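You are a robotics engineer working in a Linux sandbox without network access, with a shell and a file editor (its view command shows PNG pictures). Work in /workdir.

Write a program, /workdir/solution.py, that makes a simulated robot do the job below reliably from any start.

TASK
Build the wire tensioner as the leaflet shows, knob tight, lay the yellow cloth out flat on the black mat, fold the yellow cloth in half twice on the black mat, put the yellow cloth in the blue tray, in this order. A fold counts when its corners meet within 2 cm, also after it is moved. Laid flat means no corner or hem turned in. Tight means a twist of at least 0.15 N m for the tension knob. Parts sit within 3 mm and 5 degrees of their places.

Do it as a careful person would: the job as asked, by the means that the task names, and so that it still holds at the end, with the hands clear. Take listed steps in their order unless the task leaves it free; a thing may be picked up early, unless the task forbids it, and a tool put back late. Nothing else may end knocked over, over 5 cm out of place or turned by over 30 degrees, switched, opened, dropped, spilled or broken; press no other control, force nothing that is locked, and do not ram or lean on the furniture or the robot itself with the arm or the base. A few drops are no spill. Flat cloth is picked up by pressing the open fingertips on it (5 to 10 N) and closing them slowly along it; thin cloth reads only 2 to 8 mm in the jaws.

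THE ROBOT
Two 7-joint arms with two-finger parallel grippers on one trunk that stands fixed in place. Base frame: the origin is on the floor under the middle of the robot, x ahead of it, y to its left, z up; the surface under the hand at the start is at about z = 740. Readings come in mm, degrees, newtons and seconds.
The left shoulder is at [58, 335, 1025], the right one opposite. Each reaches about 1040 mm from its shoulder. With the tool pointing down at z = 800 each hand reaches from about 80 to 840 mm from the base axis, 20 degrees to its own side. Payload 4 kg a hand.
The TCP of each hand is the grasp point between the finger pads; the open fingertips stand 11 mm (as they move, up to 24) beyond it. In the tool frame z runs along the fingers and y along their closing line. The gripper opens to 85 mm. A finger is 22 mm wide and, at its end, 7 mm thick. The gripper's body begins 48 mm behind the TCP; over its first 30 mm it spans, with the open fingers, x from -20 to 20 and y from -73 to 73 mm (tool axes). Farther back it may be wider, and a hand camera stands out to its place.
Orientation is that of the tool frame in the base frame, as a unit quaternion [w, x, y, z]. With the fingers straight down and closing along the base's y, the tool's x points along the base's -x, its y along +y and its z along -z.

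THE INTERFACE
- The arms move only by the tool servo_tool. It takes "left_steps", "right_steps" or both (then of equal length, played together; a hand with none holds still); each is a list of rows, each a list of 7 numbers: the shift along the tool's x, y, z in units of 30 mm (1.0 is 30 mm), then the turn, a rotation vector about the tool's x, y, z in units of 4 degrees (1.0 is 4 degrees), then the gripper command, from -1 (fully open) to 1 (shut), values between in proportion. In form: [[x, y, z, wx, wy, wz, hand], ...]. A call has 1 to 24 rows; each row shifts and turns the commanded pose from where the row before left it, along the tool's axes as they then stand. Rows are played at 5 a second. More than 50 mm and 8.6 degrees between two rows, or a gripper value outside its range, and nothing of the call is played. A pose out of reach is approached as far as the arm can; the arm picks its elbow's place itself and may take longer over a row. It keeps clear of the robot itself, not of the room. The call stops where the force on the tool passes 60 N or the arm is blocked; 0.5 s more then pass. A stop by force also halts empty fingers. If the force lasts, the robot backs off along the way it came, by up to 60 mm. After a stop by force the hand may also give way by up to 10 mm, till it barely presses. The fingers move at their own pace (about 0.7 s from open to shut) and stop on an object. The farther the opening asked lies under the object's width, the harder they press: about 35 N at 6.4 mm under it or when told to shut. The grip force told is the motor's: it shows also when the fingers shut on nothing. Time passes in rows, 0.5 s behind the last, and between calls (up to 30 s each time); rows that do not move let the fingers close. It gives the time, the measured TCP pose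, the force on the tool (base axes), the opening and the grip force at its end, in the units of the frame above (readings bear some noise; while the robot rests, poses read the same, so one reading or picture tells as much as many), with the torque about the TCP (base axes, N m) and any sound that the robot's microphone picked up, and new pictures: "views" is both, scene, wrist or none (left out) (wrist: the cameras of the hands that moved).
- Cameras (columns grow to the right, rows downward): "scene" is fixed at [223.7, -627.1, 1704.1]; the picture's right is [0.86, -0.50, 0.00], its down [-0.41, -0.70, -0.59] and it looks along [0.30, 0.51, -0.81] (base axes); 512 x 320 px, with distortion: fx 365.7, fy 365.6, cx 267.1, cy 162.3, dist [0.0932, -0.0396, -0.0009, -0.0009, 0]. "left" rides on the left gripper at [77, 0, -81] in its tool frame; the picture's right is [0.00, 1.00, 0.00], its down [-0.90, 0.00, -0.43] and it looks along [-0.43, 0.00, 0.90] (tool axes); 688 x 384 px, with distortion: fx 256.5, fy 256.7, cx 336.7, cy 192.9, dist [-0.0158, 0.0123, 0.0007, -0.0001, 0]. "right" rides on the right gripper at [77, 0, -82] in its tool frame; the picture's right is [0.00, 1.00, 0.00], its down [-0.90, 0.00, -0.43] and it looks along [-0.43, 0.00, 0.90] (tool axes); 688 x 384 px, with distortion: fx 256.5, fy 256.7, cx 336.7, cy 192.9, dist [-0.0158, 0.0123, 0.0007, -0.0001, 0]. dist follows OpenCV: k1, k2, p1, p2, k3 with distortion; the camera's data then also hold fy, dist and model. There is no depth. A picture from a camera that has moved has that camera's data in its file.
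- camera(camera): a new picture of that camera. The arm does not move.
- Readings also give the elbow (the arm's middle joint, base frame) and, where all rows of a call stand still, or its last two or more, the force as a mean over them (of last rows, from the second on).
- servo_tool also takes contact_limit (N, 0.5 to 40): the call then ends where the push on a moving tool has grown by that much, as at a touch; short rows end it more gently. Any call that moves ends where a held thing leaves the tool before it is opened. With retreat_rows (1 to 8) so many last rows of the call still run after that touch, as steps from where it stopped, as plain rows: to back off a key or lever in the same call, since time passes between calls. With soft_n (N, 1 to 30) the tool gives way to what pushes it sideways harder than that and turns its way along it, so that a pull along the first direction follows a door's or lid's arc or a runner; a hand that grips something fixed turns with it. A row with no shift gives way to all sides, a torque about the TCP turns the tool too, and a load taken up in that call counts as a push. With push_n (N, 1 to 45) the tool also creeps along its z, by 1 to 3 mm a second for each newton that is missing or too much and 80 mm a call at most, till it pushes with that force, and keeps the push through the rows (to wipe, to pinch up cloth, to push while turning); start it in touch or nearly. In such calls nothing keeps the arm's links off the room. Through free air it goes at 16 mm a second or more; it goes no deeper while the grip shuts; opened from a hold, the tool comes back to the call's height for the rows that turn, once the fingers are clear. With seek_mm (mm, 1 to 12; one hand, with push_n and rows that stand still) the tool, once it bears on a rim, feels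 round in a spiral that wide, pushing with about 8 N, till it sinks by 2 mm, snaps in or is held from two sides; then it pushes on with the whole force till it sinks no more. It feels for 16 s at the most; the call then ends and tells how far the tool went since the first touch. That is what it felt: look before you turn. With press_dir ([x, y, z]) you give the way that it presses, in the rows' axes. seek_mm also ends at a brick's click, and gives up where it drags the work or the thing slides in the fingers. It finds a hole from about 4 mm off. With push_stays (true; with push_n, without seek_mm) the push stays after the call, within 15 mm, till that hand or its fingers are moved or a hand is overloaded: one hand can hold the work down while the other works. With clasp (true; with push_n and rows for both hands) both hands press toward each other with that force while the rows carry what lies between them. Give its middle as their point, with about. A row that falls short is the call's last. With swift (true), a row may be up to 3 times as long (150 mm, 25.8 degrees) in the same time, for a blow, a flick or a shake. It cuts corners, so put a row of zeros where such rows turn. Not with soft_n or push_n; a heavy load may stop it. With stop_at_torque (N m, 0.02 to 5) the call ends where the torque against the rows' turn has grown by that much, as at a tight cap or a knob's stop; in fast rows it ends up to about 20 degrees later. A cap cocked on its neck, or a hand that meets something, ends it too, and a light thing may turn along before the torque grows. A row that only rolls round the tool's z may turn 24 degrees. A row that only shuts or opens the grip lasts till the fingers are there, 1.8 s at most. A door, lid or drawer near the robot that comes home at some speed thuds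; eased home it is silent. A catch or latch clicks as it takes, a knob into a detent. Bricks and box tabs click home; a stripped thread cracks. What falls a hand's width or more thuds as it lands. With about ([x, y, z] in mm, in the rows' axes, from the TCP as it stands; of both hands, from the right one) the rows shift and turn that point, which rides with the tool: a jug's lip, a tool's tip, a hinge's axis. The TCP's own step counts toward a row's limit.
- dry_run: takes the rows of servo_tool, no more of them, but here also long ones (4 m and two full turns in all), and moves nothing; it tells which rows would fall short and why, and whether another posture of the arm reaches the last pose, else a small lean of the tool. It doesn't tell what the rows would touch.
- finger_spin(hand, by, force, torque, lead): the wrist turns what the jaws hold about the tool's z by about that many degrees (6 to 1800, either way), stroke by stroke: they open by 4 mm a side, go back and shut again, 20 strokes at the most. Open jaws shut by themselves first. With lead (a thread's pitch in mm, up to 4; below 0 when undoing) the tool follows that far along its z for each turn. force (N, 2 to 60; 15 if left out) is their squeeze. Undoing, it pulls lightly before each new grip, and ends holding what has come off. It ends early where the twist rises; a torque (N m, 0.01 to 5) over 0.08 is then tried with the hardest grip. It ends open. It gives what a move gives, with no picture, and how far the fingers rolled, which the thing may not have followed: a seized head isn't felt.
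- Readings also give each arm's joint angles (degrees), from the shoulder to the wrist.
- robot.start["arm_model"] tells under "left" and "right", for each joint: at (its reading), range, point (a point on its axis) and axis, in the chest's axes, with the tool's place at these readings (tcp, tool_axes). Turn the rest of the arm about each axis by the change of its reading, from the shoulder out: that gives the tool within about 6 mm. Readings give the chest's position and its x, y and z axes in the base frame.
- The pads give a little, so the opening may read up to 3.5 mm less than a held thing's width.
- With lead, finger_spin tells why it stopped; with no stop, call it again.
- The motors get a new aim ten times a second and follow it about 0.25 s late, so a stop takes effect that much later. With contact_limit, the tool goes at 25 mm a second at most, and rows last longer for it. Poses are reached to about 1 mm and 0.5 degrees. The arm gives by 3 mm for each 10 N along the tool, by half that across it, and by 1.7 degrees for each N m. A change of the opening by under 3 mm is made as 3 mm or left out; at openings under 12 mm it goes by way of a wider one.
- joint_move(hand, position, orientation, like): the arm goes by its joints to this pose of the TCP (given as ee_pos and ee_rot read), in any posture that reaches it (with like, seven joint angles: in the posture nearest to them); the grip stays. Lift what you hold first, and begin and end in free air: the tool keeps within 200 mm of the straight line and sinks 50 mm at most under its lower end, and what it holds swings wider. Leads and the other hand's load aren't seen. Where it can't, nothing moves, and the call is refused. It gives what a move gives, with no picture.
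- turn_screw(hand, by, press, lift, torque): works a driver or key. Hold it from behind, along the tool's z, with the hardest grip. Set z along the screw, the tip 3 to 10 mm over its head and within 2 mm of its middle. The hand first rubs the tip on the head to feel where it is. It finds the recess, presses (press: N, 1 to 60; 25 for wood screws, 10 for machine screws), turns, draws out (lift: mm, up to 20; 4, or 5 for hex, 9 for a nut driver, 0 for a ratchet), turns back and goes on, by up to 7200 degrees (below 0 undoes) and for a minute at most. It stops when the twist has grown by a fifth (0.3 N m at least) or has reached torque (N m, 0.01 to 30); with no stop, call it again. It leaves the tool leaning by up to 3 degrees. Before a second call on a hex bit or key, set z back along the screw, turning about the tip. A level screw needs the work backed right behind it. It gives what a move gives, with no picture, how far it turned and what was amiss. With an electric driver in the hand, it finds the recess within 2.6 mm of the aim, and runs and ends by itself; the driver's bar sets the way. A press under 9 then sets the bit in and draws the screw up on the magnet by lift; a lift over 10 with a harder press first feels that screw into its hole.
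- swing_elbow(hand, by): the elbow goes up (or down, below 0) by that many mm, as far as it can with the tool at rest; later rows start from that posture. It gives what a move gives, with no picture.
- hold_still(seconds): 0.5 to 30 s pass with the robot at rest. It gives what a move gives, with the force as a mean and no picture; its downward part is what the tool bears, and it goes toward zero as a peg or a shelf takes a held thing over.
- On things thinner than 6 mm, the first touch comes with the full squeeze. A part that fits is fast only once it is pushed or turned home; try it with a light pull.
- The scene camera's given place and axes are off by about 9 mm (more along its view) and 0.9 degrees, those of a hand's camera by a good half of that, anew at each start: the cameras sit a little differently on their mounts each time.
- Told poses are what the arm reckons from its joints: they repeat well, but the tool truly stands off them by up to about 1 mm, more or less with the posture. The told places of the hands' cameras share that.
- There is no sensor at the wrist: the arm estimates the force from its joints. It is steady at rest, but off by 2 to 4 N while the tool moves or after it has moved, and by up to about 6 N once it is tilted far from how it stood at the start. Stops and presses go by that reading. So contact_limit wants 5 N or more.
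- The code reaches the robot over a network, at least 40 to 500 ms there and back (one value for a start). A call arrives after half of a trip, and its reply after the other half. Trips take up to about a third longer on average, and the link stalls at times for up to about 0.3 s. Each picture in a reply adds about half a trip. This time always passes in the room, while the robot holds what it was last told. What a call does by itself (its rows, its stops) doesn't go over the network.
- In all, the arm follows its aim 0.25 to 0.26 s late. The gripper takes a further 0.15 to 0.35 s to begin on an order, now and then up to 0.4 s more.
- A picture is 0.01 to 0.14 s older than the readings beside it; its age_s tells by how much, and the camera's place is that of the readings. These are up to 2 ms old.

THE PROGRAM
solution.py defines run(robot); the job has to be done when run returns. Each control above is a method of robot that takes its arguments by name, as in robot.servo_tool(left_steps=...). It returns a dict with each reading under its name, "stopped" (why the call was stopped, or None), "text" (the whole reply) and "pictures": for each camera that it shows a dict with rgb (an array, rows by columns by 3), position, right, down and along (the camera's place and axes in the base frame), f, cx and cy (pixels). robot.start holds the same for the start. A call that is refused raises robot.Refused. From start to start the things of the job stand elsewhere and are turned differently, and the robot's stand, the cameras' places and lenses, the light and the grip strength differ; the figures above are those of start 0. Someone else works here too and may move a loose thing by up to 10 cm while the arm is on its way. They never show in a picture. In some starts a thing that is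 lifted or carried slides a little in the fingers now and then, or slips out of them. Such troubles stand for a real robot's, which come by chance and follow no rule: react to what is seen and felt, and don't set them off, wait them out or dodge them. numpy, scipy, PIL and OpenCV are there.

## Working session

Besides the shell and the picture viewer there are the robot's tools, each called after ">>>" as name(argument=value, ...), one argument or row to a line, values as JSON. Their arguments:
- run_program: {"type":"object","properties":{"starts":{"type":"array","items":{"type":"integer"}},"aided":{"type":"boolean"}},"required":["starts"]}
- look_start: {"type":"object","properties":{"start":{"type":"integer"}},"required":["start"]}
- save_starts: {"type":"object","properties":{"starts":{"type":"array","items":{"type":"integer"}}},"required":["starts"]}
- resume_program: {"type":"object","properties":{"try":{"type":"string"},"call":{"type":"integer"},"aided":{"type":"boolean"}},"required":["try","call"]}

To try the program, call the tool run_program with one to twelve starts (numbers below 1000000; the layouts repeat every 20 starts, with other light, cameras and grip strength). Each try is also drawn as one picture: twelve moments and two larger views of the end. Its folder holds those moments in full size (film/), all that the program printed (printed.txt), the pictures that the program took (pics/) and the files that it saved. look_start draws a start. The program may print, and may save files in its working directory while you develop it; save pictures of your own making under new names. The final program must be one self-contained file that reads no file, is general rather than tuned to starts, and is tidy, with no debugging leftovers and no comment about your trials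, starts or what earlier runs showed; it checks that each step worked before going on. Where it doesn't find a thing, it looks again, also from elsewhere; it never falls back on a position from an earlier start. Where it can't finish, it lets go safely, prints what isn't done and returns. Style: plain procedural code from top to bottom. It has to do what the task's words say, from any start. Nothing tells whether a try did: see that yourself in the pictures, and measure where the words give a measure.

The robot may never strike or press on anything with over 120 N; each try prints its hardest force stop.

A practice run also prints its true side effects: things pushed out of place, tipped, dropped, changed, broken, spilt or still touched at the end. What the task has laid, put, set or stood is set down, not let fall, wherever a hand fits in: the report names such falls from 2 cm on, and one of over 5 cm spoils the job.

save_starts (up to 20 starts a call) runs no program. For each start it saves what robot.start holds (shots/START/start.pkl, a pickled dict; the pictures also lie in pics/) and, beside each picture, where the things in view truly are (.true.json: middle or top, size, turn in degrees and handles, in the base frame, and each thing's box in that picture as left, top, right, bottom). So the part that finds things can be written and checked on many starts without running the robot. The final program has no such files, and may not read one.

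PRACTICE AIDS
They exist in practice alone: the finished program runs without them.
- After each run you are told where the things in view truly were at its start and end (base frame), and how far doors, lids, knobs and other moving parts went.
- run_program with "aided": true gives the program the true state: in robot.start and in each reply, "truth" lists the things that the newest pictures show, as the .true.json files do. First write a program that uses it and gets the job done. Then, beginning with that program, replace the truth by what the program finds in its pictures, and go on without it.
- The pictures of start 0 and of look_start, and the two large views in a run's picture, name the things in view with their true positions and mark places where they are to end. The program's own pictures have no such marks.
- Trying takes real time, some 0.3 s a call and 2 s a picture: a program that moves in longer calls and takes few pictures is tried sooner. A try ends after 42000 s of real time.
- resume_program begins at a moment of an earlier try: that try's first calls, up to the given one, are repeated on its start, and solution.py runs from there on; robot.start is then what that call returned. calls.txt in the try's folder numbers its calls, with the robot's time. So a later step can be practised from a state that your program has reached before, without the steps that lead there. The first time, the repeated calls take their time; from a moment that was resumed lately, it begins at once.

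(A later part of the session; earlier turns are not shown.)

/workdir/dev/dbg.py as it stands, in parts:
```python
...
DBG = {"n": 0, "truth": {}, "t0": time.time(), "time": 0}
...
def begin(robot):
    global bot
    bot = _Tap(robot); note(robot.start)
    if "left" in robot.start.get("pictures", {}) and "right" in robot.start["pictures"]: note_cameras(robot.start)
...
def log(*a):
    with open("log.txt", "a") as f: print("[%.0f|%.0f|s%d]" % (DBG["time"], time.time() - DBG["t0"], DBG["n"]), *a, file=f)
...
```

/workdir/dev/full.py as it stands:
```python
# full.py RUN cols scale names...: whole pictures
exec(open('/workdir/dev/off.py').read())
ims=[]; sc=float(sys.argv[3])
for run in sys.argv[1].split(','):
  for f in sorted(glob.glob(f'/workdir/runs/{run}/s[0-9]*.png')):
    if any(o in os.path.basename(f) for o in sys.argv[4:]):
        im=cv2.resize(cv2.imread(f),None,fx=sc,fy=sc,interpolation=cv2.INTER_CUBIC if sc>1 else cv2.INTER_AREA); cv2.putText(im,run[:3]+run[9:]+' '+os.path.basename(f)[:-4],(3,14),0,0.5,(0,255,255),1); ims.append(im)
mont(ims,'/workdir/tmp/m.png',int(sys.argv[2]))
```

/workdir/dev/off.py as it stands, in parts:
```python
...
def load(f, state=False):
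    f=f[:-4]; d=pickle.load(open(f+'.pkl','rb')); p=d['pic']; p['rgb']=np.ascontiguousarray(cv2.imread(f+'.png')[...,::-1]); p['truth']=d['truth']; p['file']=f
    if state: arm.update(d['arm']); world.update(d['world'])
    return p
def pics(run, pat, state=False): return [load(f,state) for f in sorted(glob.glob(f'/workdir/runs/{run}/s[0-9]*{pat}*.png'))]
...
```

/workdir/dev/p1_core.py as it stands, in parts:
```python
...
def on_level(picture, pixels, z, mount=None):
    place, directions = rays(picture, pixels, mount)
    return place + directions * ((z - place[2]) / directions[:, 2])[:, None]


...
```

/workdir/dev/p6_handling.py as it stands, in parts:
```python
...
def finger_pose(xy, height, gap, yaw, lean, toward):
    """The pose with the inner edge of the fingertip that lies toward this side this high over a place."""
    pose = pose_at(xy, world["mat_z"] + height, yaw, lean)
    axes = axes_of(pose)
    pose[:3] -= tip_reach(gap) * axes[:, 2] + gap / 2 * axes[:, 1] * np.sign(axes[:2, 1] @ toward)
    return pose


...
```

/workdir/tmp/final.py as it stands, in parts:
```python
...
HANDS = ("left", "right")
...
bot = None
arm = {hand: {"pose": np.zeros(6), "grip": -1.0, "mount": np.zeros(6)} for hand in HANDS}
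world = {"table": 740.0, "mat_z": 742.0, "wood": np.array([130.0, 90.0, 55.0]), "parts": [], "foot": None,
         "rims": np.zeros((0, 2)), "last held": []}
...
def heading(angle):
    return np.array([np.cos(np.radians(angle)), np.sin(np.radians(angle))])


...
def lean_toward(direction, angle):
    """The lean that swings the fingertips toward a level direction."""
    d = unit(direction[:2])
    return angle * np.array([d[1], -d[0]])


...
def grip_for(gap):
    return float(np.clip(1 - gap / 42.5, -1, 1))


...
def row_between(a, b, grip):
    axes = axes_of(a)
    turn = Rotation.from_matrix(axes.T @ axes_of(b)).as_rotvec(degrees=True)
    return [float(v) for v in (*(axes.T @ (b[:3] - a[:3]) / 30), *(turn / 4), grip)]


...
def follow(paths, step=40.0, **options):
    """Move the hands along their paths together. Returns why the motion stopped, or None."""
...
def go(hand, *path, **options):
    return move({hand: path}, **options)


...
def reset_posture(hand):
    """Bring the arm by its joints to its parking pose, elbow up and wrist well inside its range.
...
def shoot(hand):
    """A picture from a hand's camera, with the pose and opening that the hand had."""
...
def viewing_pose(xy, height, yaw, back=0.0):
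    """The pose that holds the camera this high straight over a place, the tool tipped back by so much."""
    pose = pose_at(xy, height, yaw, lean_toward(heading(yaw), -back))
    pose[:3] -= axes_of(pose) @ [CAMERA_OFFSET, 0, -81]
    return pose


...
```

View /workdir/tmp/m.png

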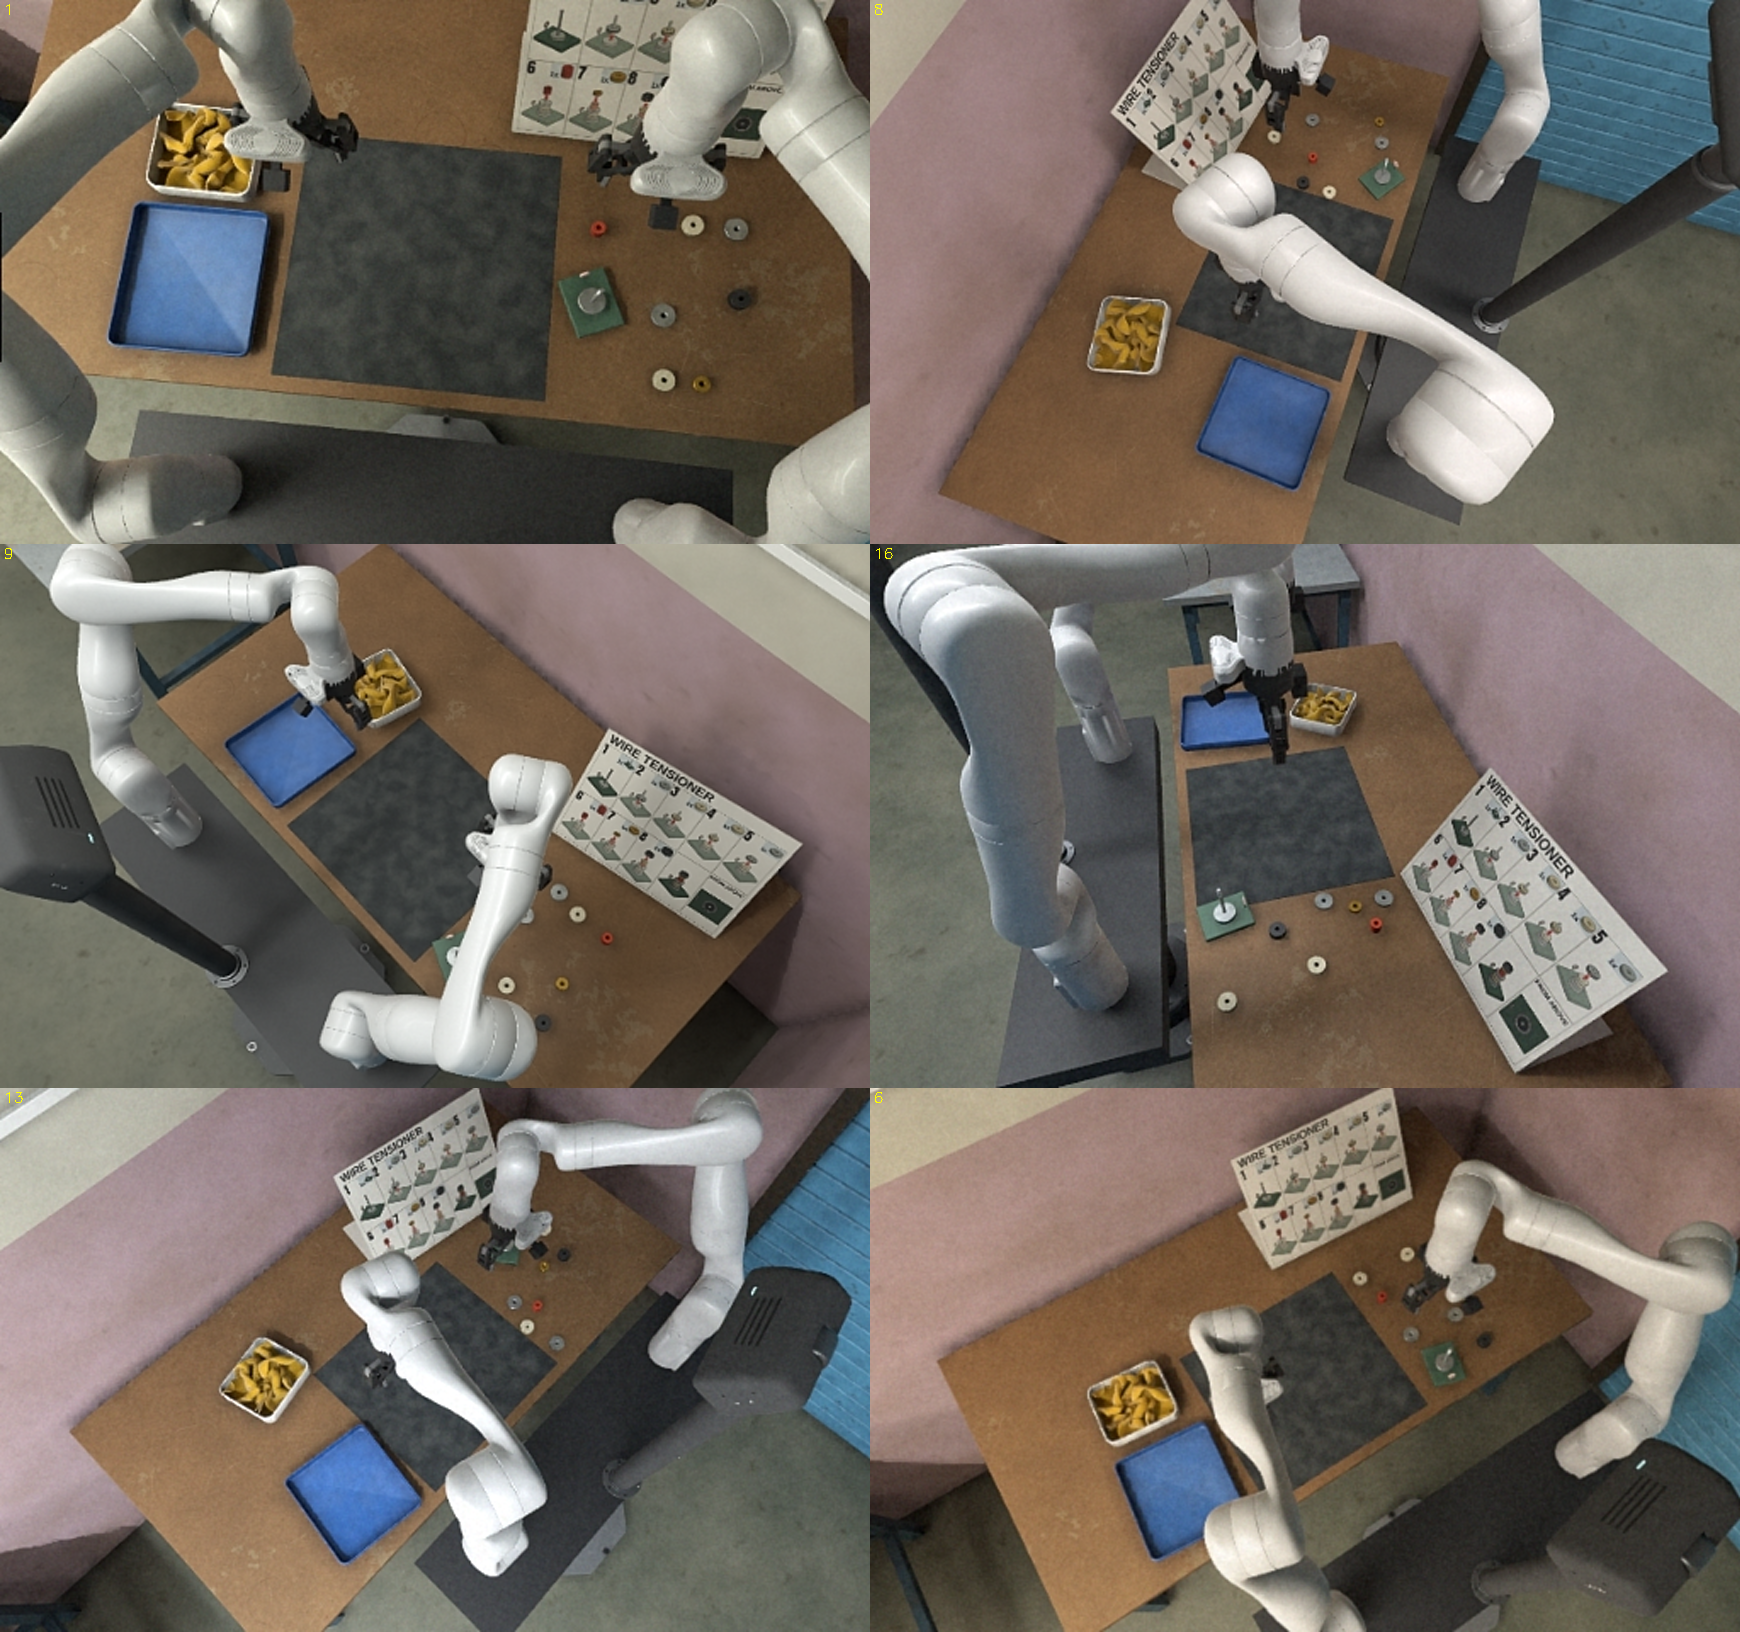

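```bash
cd /workdir/dev; python3 - <<'E'
import json,glob
for k in range(20):
    T={}
    for f in glob.glob(f'/workdir/shots/{k}/pics/*.true.json'):
        for x in json.load(open(f))['things']: T[x['name']]=x
    g=lambda n:(T.get(n,{}).get('top') or T.get(n,{}).get('centre') or [0,0])[:2]
    print(k,g('black mat'),T.get('black mat',{}).get('yaw'),'tray',g('blue tray'),'foot',g('tensioner foot'))
E
cat dbg.py mk.sh; sed -n '/^def survey/,$p' p2_survey.py; sed -n 82,112p p1_core.py; sed -n 205,220p p1_core.py; sed -n 247,283p p1_core.py
```

```text
0 [545.0, 100.0] -90.0 tray [470.0, 471.0] foot [398.0, -181.0]
1 [445.0, 50.0] -90.0 tray [377.0, 417.0] foot [402.0, -233.0]
2 [545.0, 50.0] -90.0 tray [473.0, 447.0] foot [730.0, -352.0]
3 [595.0, 50.0] -90.0 tray [522.0, 398.0] foot [490.0, -413.0]
4 [445.0, 100.0] -90.0 tray [351.0, 457.0] foot [449.0, -151.0]
5 [445.0, 0.0] -90.0 tray [0, 0] foot [416.0, -389.0]
6 [545.0, 100.0] -90.0 tray [474.0, 465.0] foot [398.0, -208.0]
7 [595.0, 50.0] -90.0 tray [502.0, 408.0] foot [486.0, -234.0]
8 [445.0, 50.0] -90.0 tray [369.0, 403.0] foot [299.0, -270.0]
9 [445.0, -50.0] -90.0 tray [368.0, 315.0] foot [307.0, -328.0]
10 [545.0, 100.0] -90.0 tray [0, 0] foot [468.0, -150.0]
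11 [445.0, 50.0] -90.0 tray [378.0, 431.0] foot [377.0, -185.0]
12 [495.0, 50.0] -90.0 tray [417.0, 417.0] foot [411.0, -223.0]
13 [445.0, 100.0] -90.0 tray [371.0, 449.0] foot [551.0, -276.0]
14 [595.0, 0.0] -90.0 tray [526.0, 374.0] foot [469.0, -342.0]
15 [445.0, 0.0] -90.0 tray [378.0, 378.0] foot [311.0, -273.0]
16 [445.0, 0.0] -90.0 tray [358.0, 389.0] foot [290.0, -242.0]
17 [445.0, 0.0] -90.0 tray [356.0, 356.0] foot [304.0, -254.0]
18 [495.0, 100.0] -90.0 tray [417.0, 484.0] foot [370.0, -182.0]
19 [445.0, 0.0] -90.0 tray [368.0, 369.0] foot [384.0, -288.0]


# ---------------------------------------------------------------- dev only
import pickle, time
np.set_printoptions(precision=1, suppress=True, linewidth=200)
DBG = {"n": 0, "truth": {}, "t0": time.time(), "time": 0}
_note = note
def note(reply):
    DBG["time"] = reply.get("time_s", DBG["time"]); DBG["reply"] = reply
    odd = [k + ":" + str(v) for k, v in reply.items() if "sound" in k or "hear" in k]
    if reply.get("stopped") and "torque grew" not in reply["stopped"] and "force on the tool changed" not in reply["stopped"]: odd.append(reply["stopped"])
    if odd: log("!!", *odd)
    return _note(reply)
def truth_of(reply):
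    t = reply.get("truth") or []
    if isinstance(t, dict): t = t["things"]
    T = {}
    for x in t: T.setdefault(x["name"], []).append(x)
    DBG["truth"].update(T)
    return T
_shoot = shoot
class _Tap:
    def __init__(s, r): s.r = r; s.Refused = r.Refused; s.start = r.start
    def __getattr__(s, k): return getattr(s.r, k)
    def camera(s, camera):
        DBG["cam"] = s.r.camera(camera=camera); return DBG["cam"]
def begin(robot):
    global bot
    bot = _Tap(robot); note(robot.start)
    if "left" in robot.start.get("pictures", {}) and "right" in robot.start["pictures"]: note_cameras(robot.start)
def shoot(hand, tag=""):
    picture = _shoot(hand); reply = DBG["cam"]
    import inspect
    DBG["n"] += 1
    name = "s%03d_%s_%s" % (DBG["n"], hand[0], tag or inspect.stack()[1].function)
    T = truth_of(reply)
    meta = {k: v for k, v in picture.items() if k != "rgb"}
    pickle.dump({"pic": meta, "truth": T, "arm": arm, "world": world, "time": DBG["time"]}, open(name + ".pkl", "wb"))
    cv2.imwrite(name + ".png", picture["rgb"][..., ::-1])
    return picture
def log(*a):
    with open("log.txt", "a") as f: print("[%.0f|%.0f|s%d]" % (DBG["time"], time.time() - DBG["t0"], DBG["n"]), *a, file=f)
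def tcloth():
    c = DBG["truth"].get("yellow cloth", [None])[0]
    return c and (np.array(c["own_corners"]), c["lies_open"], c["top_z"])
#!/bin/bash
cd /workdir/dev; cat p[0-9]*.py dbg.py "$@" > ../solution.py; python3 -m py_compile ../solution.py; date
def survey():
    """Find the mat and its height, and calibrate both hand cameras on it."""
    for hand in HANDS:
        reset_posture(hand)
    pictures = look_for_mat("left")
    world["mat_z"] = feel_surface("left", world["mat"]["middle"]) + 0.3
    world["table"] = world["mat_z"] - 2
    arm["left"]["grip"] = -1.0
    calibrate("left")
    world["mat"] = find_mat(pictures) or world["mat"]
    park("left")
    calibrate("right")
    log("mat", world["mat"], world["mat_z"])
def middle_yaw(hand, xy):
    """The yaw in the middle of the wrist's range at this place."""
    return bearing(xy[:2] - SHOULDER[hand][:2]) + 165 * SIDE[hand]


def wrist_yaws(hand, xy, yaw, period=180.0):
    """The yaws, a period apart, that the wrist reaches at this place; the nearest to its present one first."""
    middle = middle_yaw(hand, xy)
    options = np.arange(middle - 150 + (yaw - middle + 150) % period, middle + 150, period)
    return sorted(options, key=lambda option: abs(option - arm[hand]["pose"][3]))


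def reaches(hand, pose):
    return np.linalg.norm(pose[:3] - WRIST_BEHIND_TCP * axes_of(pose)[:, 2] - SHOULDER[hand]) < WRIST_REACH


def tip_pose(hand, xy, height, yaw, level=False, lean=(0.0, 0.0)):
    """The pose that holds the shut fingertips this high over the mat, pointing down or as little outward as the reach asks.

    If level, the tool leans only about its closing line, so that both fingertips stay equally high."""
    outward = xy[:2] - SHOULDER[hand][:2]
    if level:
        outward = heading(yaw) * np.copysign(1, heading(yaw) @ outward)
    for angle in range(0, 26 if level else 56, 2):
        pose = pose_at(xy, world["mat_z"] + height + 0.18 * angle + 0.14 * np.hypot(*lean), yaw, lean_toward(outward, angle) + lean)
        pose[:3] -= tip_reach(0) * axes_of(pose)[:, 2]
        if reaches(hand, pose):
            break
    return pose


def travel(hand, pose, height, **options):
    """Rise to at least this height, cross over and come down to the pose."""
    path = [at_height(hand, height)] if arm[hand]["pose"][2] < height - 3 else []
    if pose[2] < height:
        path.append(pose_at(pose, height, pose[3], pose[4:]))
    return go(hand, *path, pose, **options)


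def cross_over(poses, height, **options):
    """The same for several hands at once."""
    paths = {}
    for hand, pose in poses.items():
        paths[hand] = [at_height(hand, max(height, arm[hand]["pose"][2])), pose_at(pose, max(height, pose[2]), pose[3], pose[4:]), pose]
    return move(paths, **options)


def park_pose(hand):
    return pose_at([380, 430 * SIDE[hand]], 1060, 90 * SIDE[hand])


def reset_posture(hand):
    """Bring the arm by its joints to its parking pose, elbow up and wrist well inside its range.

    Where it finds no way, the hand first goes in line with the forearm, from where the wrist can bend to either side."""
    pose = park_pose(hand)
    x, y, z, w = Rotation.from_matrix(axes_of(pose)).as_quat()
    for _ in range(3):
        try:
            note(bot.joint_move(hand=hand, position=[float(v) for v in pose[:3]], orientation=[w, x, y, z],
                                like=[-35, 12, -25, 98, 5, 72, 85]))
            return
        except bot.Refused:
            here = arm[hand]["pose"]
            wrist = here[:3] - WRIST_BEHIND_TCP * axes_of(here)[:, 2]
            forearm = unit(wrist - arm[hand]["elbow"])
            straight = pose_at(wrist, wrist[2], here[3], lean_toward(forearm, min(np.degrees(np.arccos(-forearm[2])), 85)))
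            straight[:3] += WRIST_BEHIND_TCP * axes_of(straight)[:, 2]
            go(hand, straight, step=48, within=15)
            log("straight", arm[hand]["joints"], arm[hand]["pose"])


def contorted(hand):
    """Whether the wrist or the elbow has swung over to its other side."""
    joints = arm[hand]["joints"]
    return joints[5] < 20 or abs(joints[4]) > 80 or abs(joints[2]) > 100


def park(hand):
    if not travel(hand, park_pose(hand), 960, step=48, within=15) or contorted(hand):
        log("posture", hand, arm[hand]["joints"], arm[hand]["pose"])
        reset_posture(hand)
```

```bash
cd /workdir/dev; cat > c42.py <<'E'
def run(robot):
    begin(robot)
    for hand in HANDS: reset_posture(hand)
    world["mat_z"], world["table"] = 742.3, 740.3
    arm["left"]["grip"] = -1.0
    for xy, h in (((200, 0), 200), ((260, 0), 200)):
        go("left", viewing_pose(np.array(xy, float), 740 + h, 180, 20), step=48, within=15); shoot("left", "slot")
    way = heading(90); arm["left"]["grip"] = grip_for(45)
    P = lambda x, h, lean=44, yaw=180: finger_pose(np.array([x, 60.0]), h, 45, yaw, lean_toward(way, lean), way)
    log(go("left", P(190, 150), P(190, 70), step=48), arm["left"]["pose"], arm["left"]["joints"]); shoot("left", "above"); shoot("right", "side")
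    for x in (180, 188, 196, 204, 215):
        for h in (45, 28, 11):
            r = bot.dry_run(left_steps=[row_between(arm["left"]["pose"], P(x, 70), grip_for(45)), row_between(P(x, 70), P(x, h), grip_for(45))])
            log(x, h, r["text"][:260])
    log(follow({"left": [P(188, 70), P(188, 11)]}, 5, contact_limit=10), arm["left"]["pose"], P(188, 11), DBG["reply"]["text"][:300])
    shoot("left", "in")
    arm["right"]["grip"] = -1.0
    go("right", viewing_pose(np.array([400., -20]), 740 + 200, -20, 55), step=48, within=15); shoot("right", "side")
E
./mk.sh cl.py c42.py
```

```text
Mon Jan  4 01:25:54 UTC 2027
```

>>> run_program(
  starts=[13],
  aided=true,
)

```text
start 13: the program ran to its end; ended at 38 s after 28 calls; force stops 0; side effects: none; picture: runs/093_start13/film.png
truly, at the start (base frame, mm): tensioner foot middle [551.0, -276.0, 791.0], turned 122.0 degrees; pressure disc middle [424.0, -169.0, 744.0], turned 81.0 degrees; felt pad middle [355.0, -140.0, 745.0], turned -130.0 degrees; felt pad middle [510.0, -389.0, 745.0], turned 39.0 degrees; pressure disc middle [271.0, -157.0, 744.0], turned 4.0 degrees; buffer sleeve middle [372.0, -198.0, 751.0], turned 7.0 degrees; thrust collar middle [437.0, -300.0, 744.0], turned -31.0 degrees; tension knob middle [420.0, -361.0, 748.0], turned -113.0 degrees; yellow cloth middle [720.0, 406.0, 760.0], its own corners [[746.0, 483.0, 781.0], [632.0, 470.0, 745.0], [669.0, 321.0, 776.0], [785.0, 339.0, 745.0]], 24% lying open; black mat top [445.0, 100.0, 742.0], turned -90.0 degrees; tray top [371.0, 449.0, 744.0], turned -98.0 degrees; tensioner leaflet middle [780.0, -209.0, 873.0], turned -99.0 degrees; blue tray middle [371.0, 449.0, 752.0], turned -98.0 degrees
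truly, at the end (base frame, mm): tensioner foot middle [551.0, -276.0, 791.0], turned 122.0 degrees; pressure disc middle [424.0, -169.0, 744.0], turned 81.0 degrees; felt pad middle [355.0, -140.0, 745.0], turned -130.0 degrees; felt pad middle [510.0, -389.0, 745.0], turned 39.0 degrees; pressure disc middle [271.0, -157.0, 744.0], turned 4.0 degrees; buffer sleeve middle [372.0, -198.0, 751.0], turned 7.0 degrees; thrust collar middle [437.0, -300.0, 744.0], turned -31.0 degrees; tension knob middle [420.0, -361.0, 748.0], turned -113.0 degrees; yellow cloth middle [720.0, 406.0, 760.0], its own corners [[746.0, 483.0, 781.0], [632.0, 470.0, 745.0], [669.0, 321.0, 776.0], [785.0, 339.0, 745.0]], 24% lying open; black mat top [445.0, 100.0, 742.0], turned -90.0 degrees; tray top [371.0, 449.0, 744.0], turned -98.0 degrees; tensioner leaflet middle [780.0, -209.0, 873.0], turned -99.0 degrees
```

```bash
cd /workdir/dev; cat ../runs/093*/log.txt | cut -c1-420; python3 full.py 093_start13 2 1.2 slot above _in side
```

```text
[20|10|s2] True [189.8  28.7 811.2 179.8  44.   -0.3] [ -90.8  -55.6 -152.6   87.8   -4.7   81.5  -61.7]
[20|12|s4] 180 45 every row is in reach
[20|12|s4] 180 28 every row is in reach
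[20|12|s4] 180 11 every row is in reach
[20|13|s4] 188 45 every row is in reach
[20|13|s4] 188 28 every row is in reach
[20|13|s4] 188 11 every row is in reach
[20|13|s4] 196 45 every row is in reach
[20|13|s4] 196 28 every row is in reach
[20|14|s4] 196 11 every row is in reach
[20|14|s4] 204 45 every row is in reach
[20|14|s4] 204 28 every row is in reach
[20|15|s4] 204 11 every row is in reach
[20|15|s4] 215 45 every row is in reach
[20|15|s4] 215 28 every row is in reach
[20|15|s4] 215 11 every row is in reach
[32|17|s4] None [188.3  28.3 754.7 180.2  43.8   0.1] [188.   28.6 753.5 180.   44.   -0. ] time_s: 32.0
left_ee_pos: [188.3, 28.3, 754.7]
left_ee_rot: [-0.373, 0.928, 0.002, 0.0]
left_force: [-1.9, 1.2, 2.0]
left_ft_torque: [-0.53, -0.2, -0.29]
left_finger_gap: 45.2
left_gripper_force: 0.0
left_joint angles: [-89.3, -62.6, -149.8, 87.4, -10.1, 76.6, -59.5]
left_elbow: [38.1, -44.9, 1216.0
```

View /workdir/tmp/m.png

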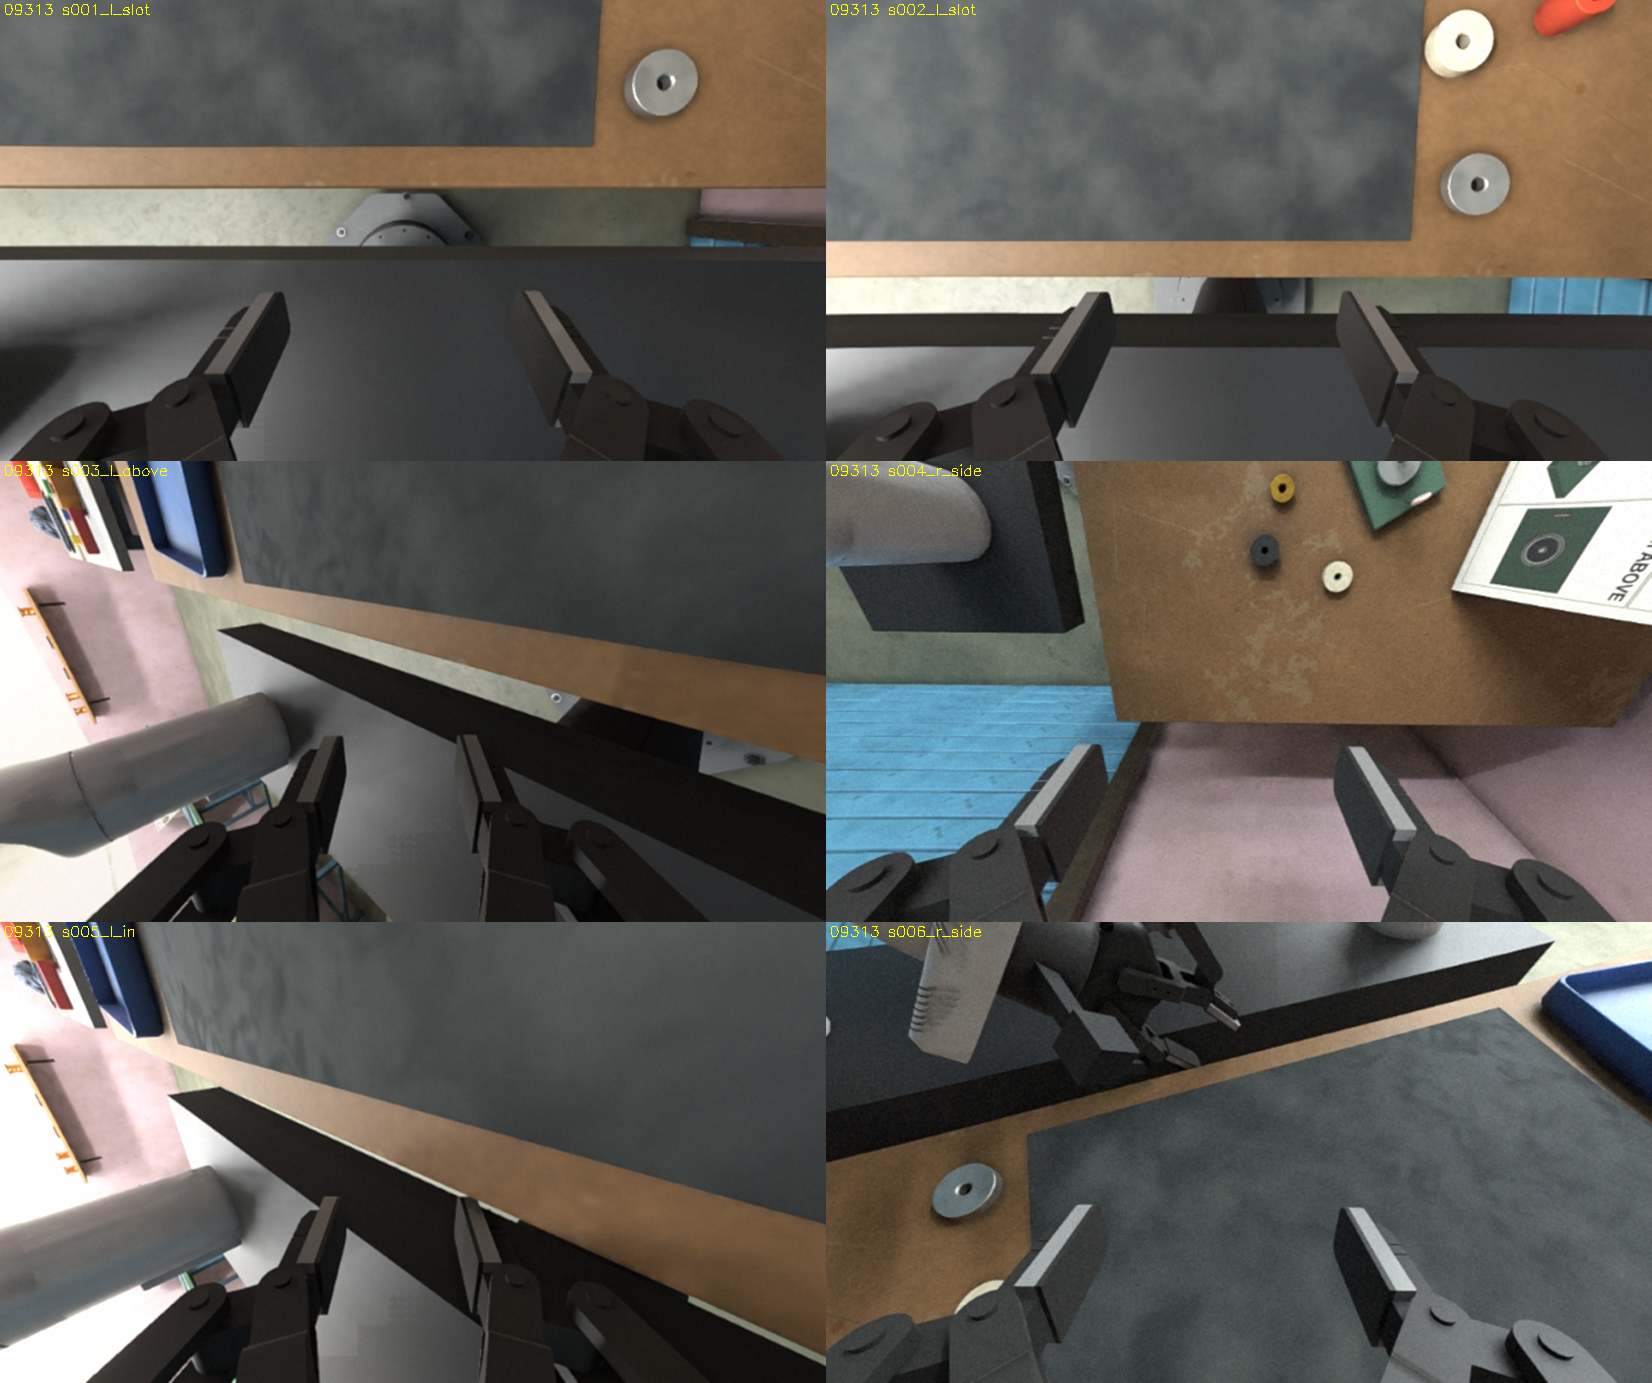

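```bash
cd /workdir/dev; python3 - <<'E'
exec(open('/workdir/dev/off.py').read())
P=pics('093_start13','slot',True)
arm['left']['mount']=np.zeros(6)
for p in P:
    col=p['rgb'][:,200:260].mean(1)
    d=np.abs(np.diff(col,axis=0)).sum(1); idx=[i for i in range(1,300) if d[i]>14 and d[i]>=d[i-1] and d[i]>d[i+1]]
    print(p['position'],[(i,round(on_level(p,np.array([[230,i+.5]]),740.)[0][0],1)) for i in idx])
E
sed -n 1,152p p2_survey.py | grep -A1 "^def " | grep -v "^--"; cat p5_cloth.py; sed -n 374,388p p1_core.py
```

```text
[202.1   0.6 938.6] [(122, np.float64(236.3)), (154, np.float64(212.2)), (156, np.float64(210.6)), (204, np.float64(173.3)), (216, np.float64(163.8))]
[261.6   0.1 941. ] [(200, np.float64(235.7)), (230, np.float64(211.5)), (242, np.float64(201.6)), (255, np.float64(190.8)), (260, np.float64(186.6)), (288, np.float64(162.9))]
def blur(image, sigma):
    return cv2.GaussianBlur(np.asarray(image, np.float32), (0, 0), sigma)
def disc_kernel(radius):
    return cv2.getStructuringElement(cv2.MORPH_ELLIPSE, (2 * radius + 1, 2 * radius + 1))
def opened(mask, radius):
    return cv2.morphologyEx(mask.astype(np.uint8), cv2.MORPH_OPEN, disc_kernel(radius)) > 0
def closed(mask, radius):
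    return cv2.morphologyEx(mask.astype(np.uint8), cv2.MORPH_CLOSE, disc_kernel(radius)) > 0
def largest(mask):
    labels, count = ndimage.label(mask)
def rectangle_of(mask, origin, scale):
    """The smallest rectangle round a mask of a top view: middle, sides, and the bearing of its first side (within 45)."""
def within_rectangle(points, rectangle):
    """How deep the points lie inside a rectangle; below zero outside it."""
def find_mat(pictures):
    """The big dark rectangle on the wooden top, or None."""
def matching_spots(pictures, mount):
    """Pixels at which two pictures show the same spot of the mat's mottling."""
def vertex(three):
    """Where the parabola through three evenly spaced values peaks, from the middle one."""
def fit_mount(pictures):
    """The camera's shift and turn on its mount that make all the pictures of the mat agree; and how well they do."""
def look_for_mat(hand):
    """Look down from high up, from one place after another, till the whole mat is seen."""
def calibrate(hand):
    """Find how the hand's camera sits on its mount, from several views of the bare mat."""
def survey():
    """Find the mat and its height, and calibrate both hand cameras on it."""


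# ---------------------------------------------------------------- seeing the cloth

LONG_SIDE, SHORT_SIDE = 340.0, 300.0


def yellow_in(picture, centre, half, z):
    """Where a top view shows the cloth's colour, where it is valid, and the place of each of its pixels."""
    rgb, valid, origin = top_view(picture, centre, half, z)
    places = origin + np.moveaxis(np.indices(valid.shape), 0, -1)
    red, green, blue = np.moveaxis(blur(rgb, 0.7) + 4, -1, 0)
    wood = world["wood"] + 4
    yellower = green - blue * wood[1] / wood[2]
    yellow = (yellower > 0.08 * green) & (ndimage.maximum_filter(yellower, 5) > 0.2 * green) & (green - blue > 15)
    warm = (red - blue > 0.25 * red) & (red - blue > 15) & (within_rectangle(places, world["mat"]) > 5)
    past_blur = red - blue > 0.35 * ndimage.maximum_filter(red - blue, 5)
    return (yellow | warm) & past_blur & (red > green) & valid, valid, places


def cloth_in(pictures, centre, half, height=1.0):
    """The outline of the cloth, each spot taken from the nearest camera that sees it; None if there is hardly any."""
    yellow, nearest = False, np.inf
    for picture in pictures:
        seen, valid, places = yellow_in(picture, centre, half, world["mat_z"] + height)
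        away = np.where(valid, np.linalg.norm(places - picture["position"][:2], axis=-1), np.inf)
        yellow, nearest = np.where(away < nearest, seen, yellow), np.minimum(away, nearest)
    patch = largest(closed(opened(yellow, 1), 3))
    return outline_of(patch, places[0, 0]) if patch.sum() > 2500 else None


def area_of(outline):
    return cv2.contourArea(np.float32(outline))


def outline_of(patch, origin):
    """Points a millimetre apart round a patch, anticlockwise."""
    points = max(cv2.findContours(np.uint8(patch), cv2.RETR_EXTERNAL, cv2.CHAIN_APPROX_NONE)[0], key=len)[:, 0, ::-1]
    points = ndimage.gaussian_filter1d(points + origin, 1.5, axis=0, mode="wrap")
    if cv2.contourArea(np.float32(points), oriented=True) < 0:
        points = points[::-1]
    points = np.vstack([points, points[:1]])
    run = np.append(0, np.cumsum(np.linalg.norm(np.diff(points, axis=0), axis=1)))
    return np.column_stack([np.interp(np.arange(0, run[-1], 1.0), run, points[:, k]) for k in (0, 1)])


def tips_of(outline):
    """The outline's pointed places, each with how much it looks like a corner of the cloth lying flat (0 to 1)."""
    ahead, behind = np.roll(outline, -22, 0) - outline, np.roll(outline, 22, 0) - outline
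    angles = np.degrees(np.angle((behind @ [1, 1j]) / (ahead @ [1, 1j]))) % 360
    tips = []
    for index in np.flatnonzero((angles < 130) & (angles == ndimage.minimum_filter1d(angles, 45, mode="wrap"))):
        sides, middles, crooked = [], [], 0.0
        for way in (1, -1):
            points = outline.take(index + way * np.arange(5, 45), 0, mode="wrap")
            _, spread, axes = np.linalg.svd(points - points.mean(0), full_matrices=False)
            sides.append(axes[0] * np.sign(axes[0] @ (points[-1] - points[0])))
            middles.append(points.mean(0))
            crooked += spread[1] / np.sqrt(len(points))
        angle = (bearing(sides[1]) - bearing(sides[0])) % 360
        run = np.linalg.lstsq(np.column_stack([sides[0], -sides[1]]), middles[1] - middles[0], rcond=None)[0]
        blunt = np.linalg.norm(outline - middles[0] - run[0] * sides[0], axis=1).min()
        doubt = (max(angle - 95, 0) / 15) ** 2 + (max(80 - angle, 0) / 50) ** 2 + (max(blunt - 2, 0) / 8) ** 2 + (crooked / 3) ** 2
        tips.append({"at": outline[index], "index": index, "angle": angle, "blunt": blunt, "score": 1 / (1 + doubt),
                     "inward": unit(unit(ahead[index]) + unit(behind[index]))})
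    return tips


def stretch_of(outline, first, last):
    """The outline from one tip on to another."""
    return outline.take(first["index"] + np.arange((last["index"] - first["index"]) % len(outline) + 1), 0, mode="wrap")


def inward_of(stretch):
    """The direction from a stretch of outline into the cloth."""
    return heading(bearing(stretch[-1] - stretch[0]) + 90)


def corners_of(outline):
    """The four outermost points of an outline that is taken for a rectangle: near right, far right, far left, near left."""
    angle = wrap(cv2.minAreaRect(np.float32(outline))[2], 90)
    return np.array([outline[np.argmax(outline @ heading(angle - 135 + 90 * k))] for k in range(4)])


def sides_of(outline):
    """The distances between those corners: right, far, left and near side."""
    corners = corners_of(outline)
    return np.linalg.norm(np.roll(corners, -1, 0) - corners, axis=1)


def full_sides(outline):
    """The cloth's own depth and width as it lies."""
    sides = sides_of(outline)
    return np.array((LONG_SIDE, SHORT_SIDE) if sides[0] + sides[2] > sides[1] + sides[3] else (SHORT_SIDE, LONG_SIDE))


def corners_show(outline, blunt):
    """Whether all four corners are square and no blunter than this."""
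    tips = [tip for tip in tips_of(outline) if 65 < tip["angle"] < 112 and tip["blunt"] < blunt]
    return all(any(distance(tip["at"], corner) < 8 for tip in tips) for corner in corners_of(outline))


def outward_at(corners, k):
    return -unit(unit(corners[k - 1] - corners[k]) + unit(corners[k - 3] - corners[k]))


def corner_end(outline, near, outward):
    """The middle of the outline's end in this direction near a place, and how much of a square corner is missing there."""
    away = np.linalg.norm(outline - near, axis=1)
    points, side = outline[away < away.min() + 60], heading(bearing(outward) + 90)
    reach = (points @ outward).max()
    across = points[points @ outward > reach - 7] @ side
    return reach * outward + (across.min() + across.max()) / 2 * side, np.ptp(across) / 2 - 7


def deepest_dent(outline):
    """How far the outline draws in from the lines between its corners."""
    frame = np.float32(corners_of(outline))
    return max(cv2.pointPolygonTest(frame, (float(x), float(y)), True) for x, y in outline[::3])


def lies_flat(outline):
    """Whether the outline is that of the whole cloth, with every corner and every hem out."""
    lacking = np.tile(full_sides(outline), 2) - sides_of(outline)
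    log("flat?", lacking, corners_show(outline, 6), round(deepest_dent(outline), 1), round(area_of(outline) / LONG_SIDE / SHORT_SIDE, 3), [round(t["blunt"], 1) for t in tips_of(outline)])
    return (corners_show(outline, 7) and lacking.max() < 12 and deepest_dent(outline) < 13
            and area_of(outline) > 0.955 * LONG_SIDE * SHORT_SIDE)


def on_mat(outline):
    return within_rectangle(outline, world["mat"]).min() > -2


def look_at_mat():
    """Look down on the mat with both hands. Returns the cloth's outline, or None."""
    poses = {}
    for hand in HANDS:
        arm[hand]["grip"] = -1.0
        xy = (min(world["mat"]["middle"][0], 560), world["mat"]["middle"][1] + 10 + 100 * SIDE[hand])
        poses[hand] = viewing_pose(xy, world["table"] + 380, 90 * SIDE[hand], 10)
    if not cross_over(poses, over_stud(), step=48, within=15) or any(map(contorted, HANDS)):
        for hand in HANDS:
            park(hand)
        cross_over(poses, over_stud(), step=48, within=15)
    return cloth_in([shoot(hand) for hand in HANDS], world["mat"]["middle"], 330)
def top_view(picture, centre, half, z, scale=1.0):
    """The level z seen from straight above: rows run along x, columns along y, scale mm apart.

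    Returns the colours, where they are valid, and the place of the first pixel."""
    offsets = np.arange(-half, half + scale / 2, scale)
    grid = np.stack(np.meshgrid(centre[0] + offsets, centre[1] + offsets, indexing="ij"), -1)
    pixels = project(picture, with_z(grid, z))
    return sample(picture["rgb"].astype(np.float32), pixels), sample(clear_of_fingers(picture), pixels) > 0.99, grid[0, 0]


def viewing_pose(xy, height, yaw, back=0.0):
    """The pose that holds the camera this high straight over a place, the tool tipped back by so much."""
    pose = pose_at(xy, height, yaw, lean_toward(heading(yaw), -back))
    pose[:3] -= axes_of(pose) @ [CAMERA_OFFSET, 0, -81]
    return pose
```

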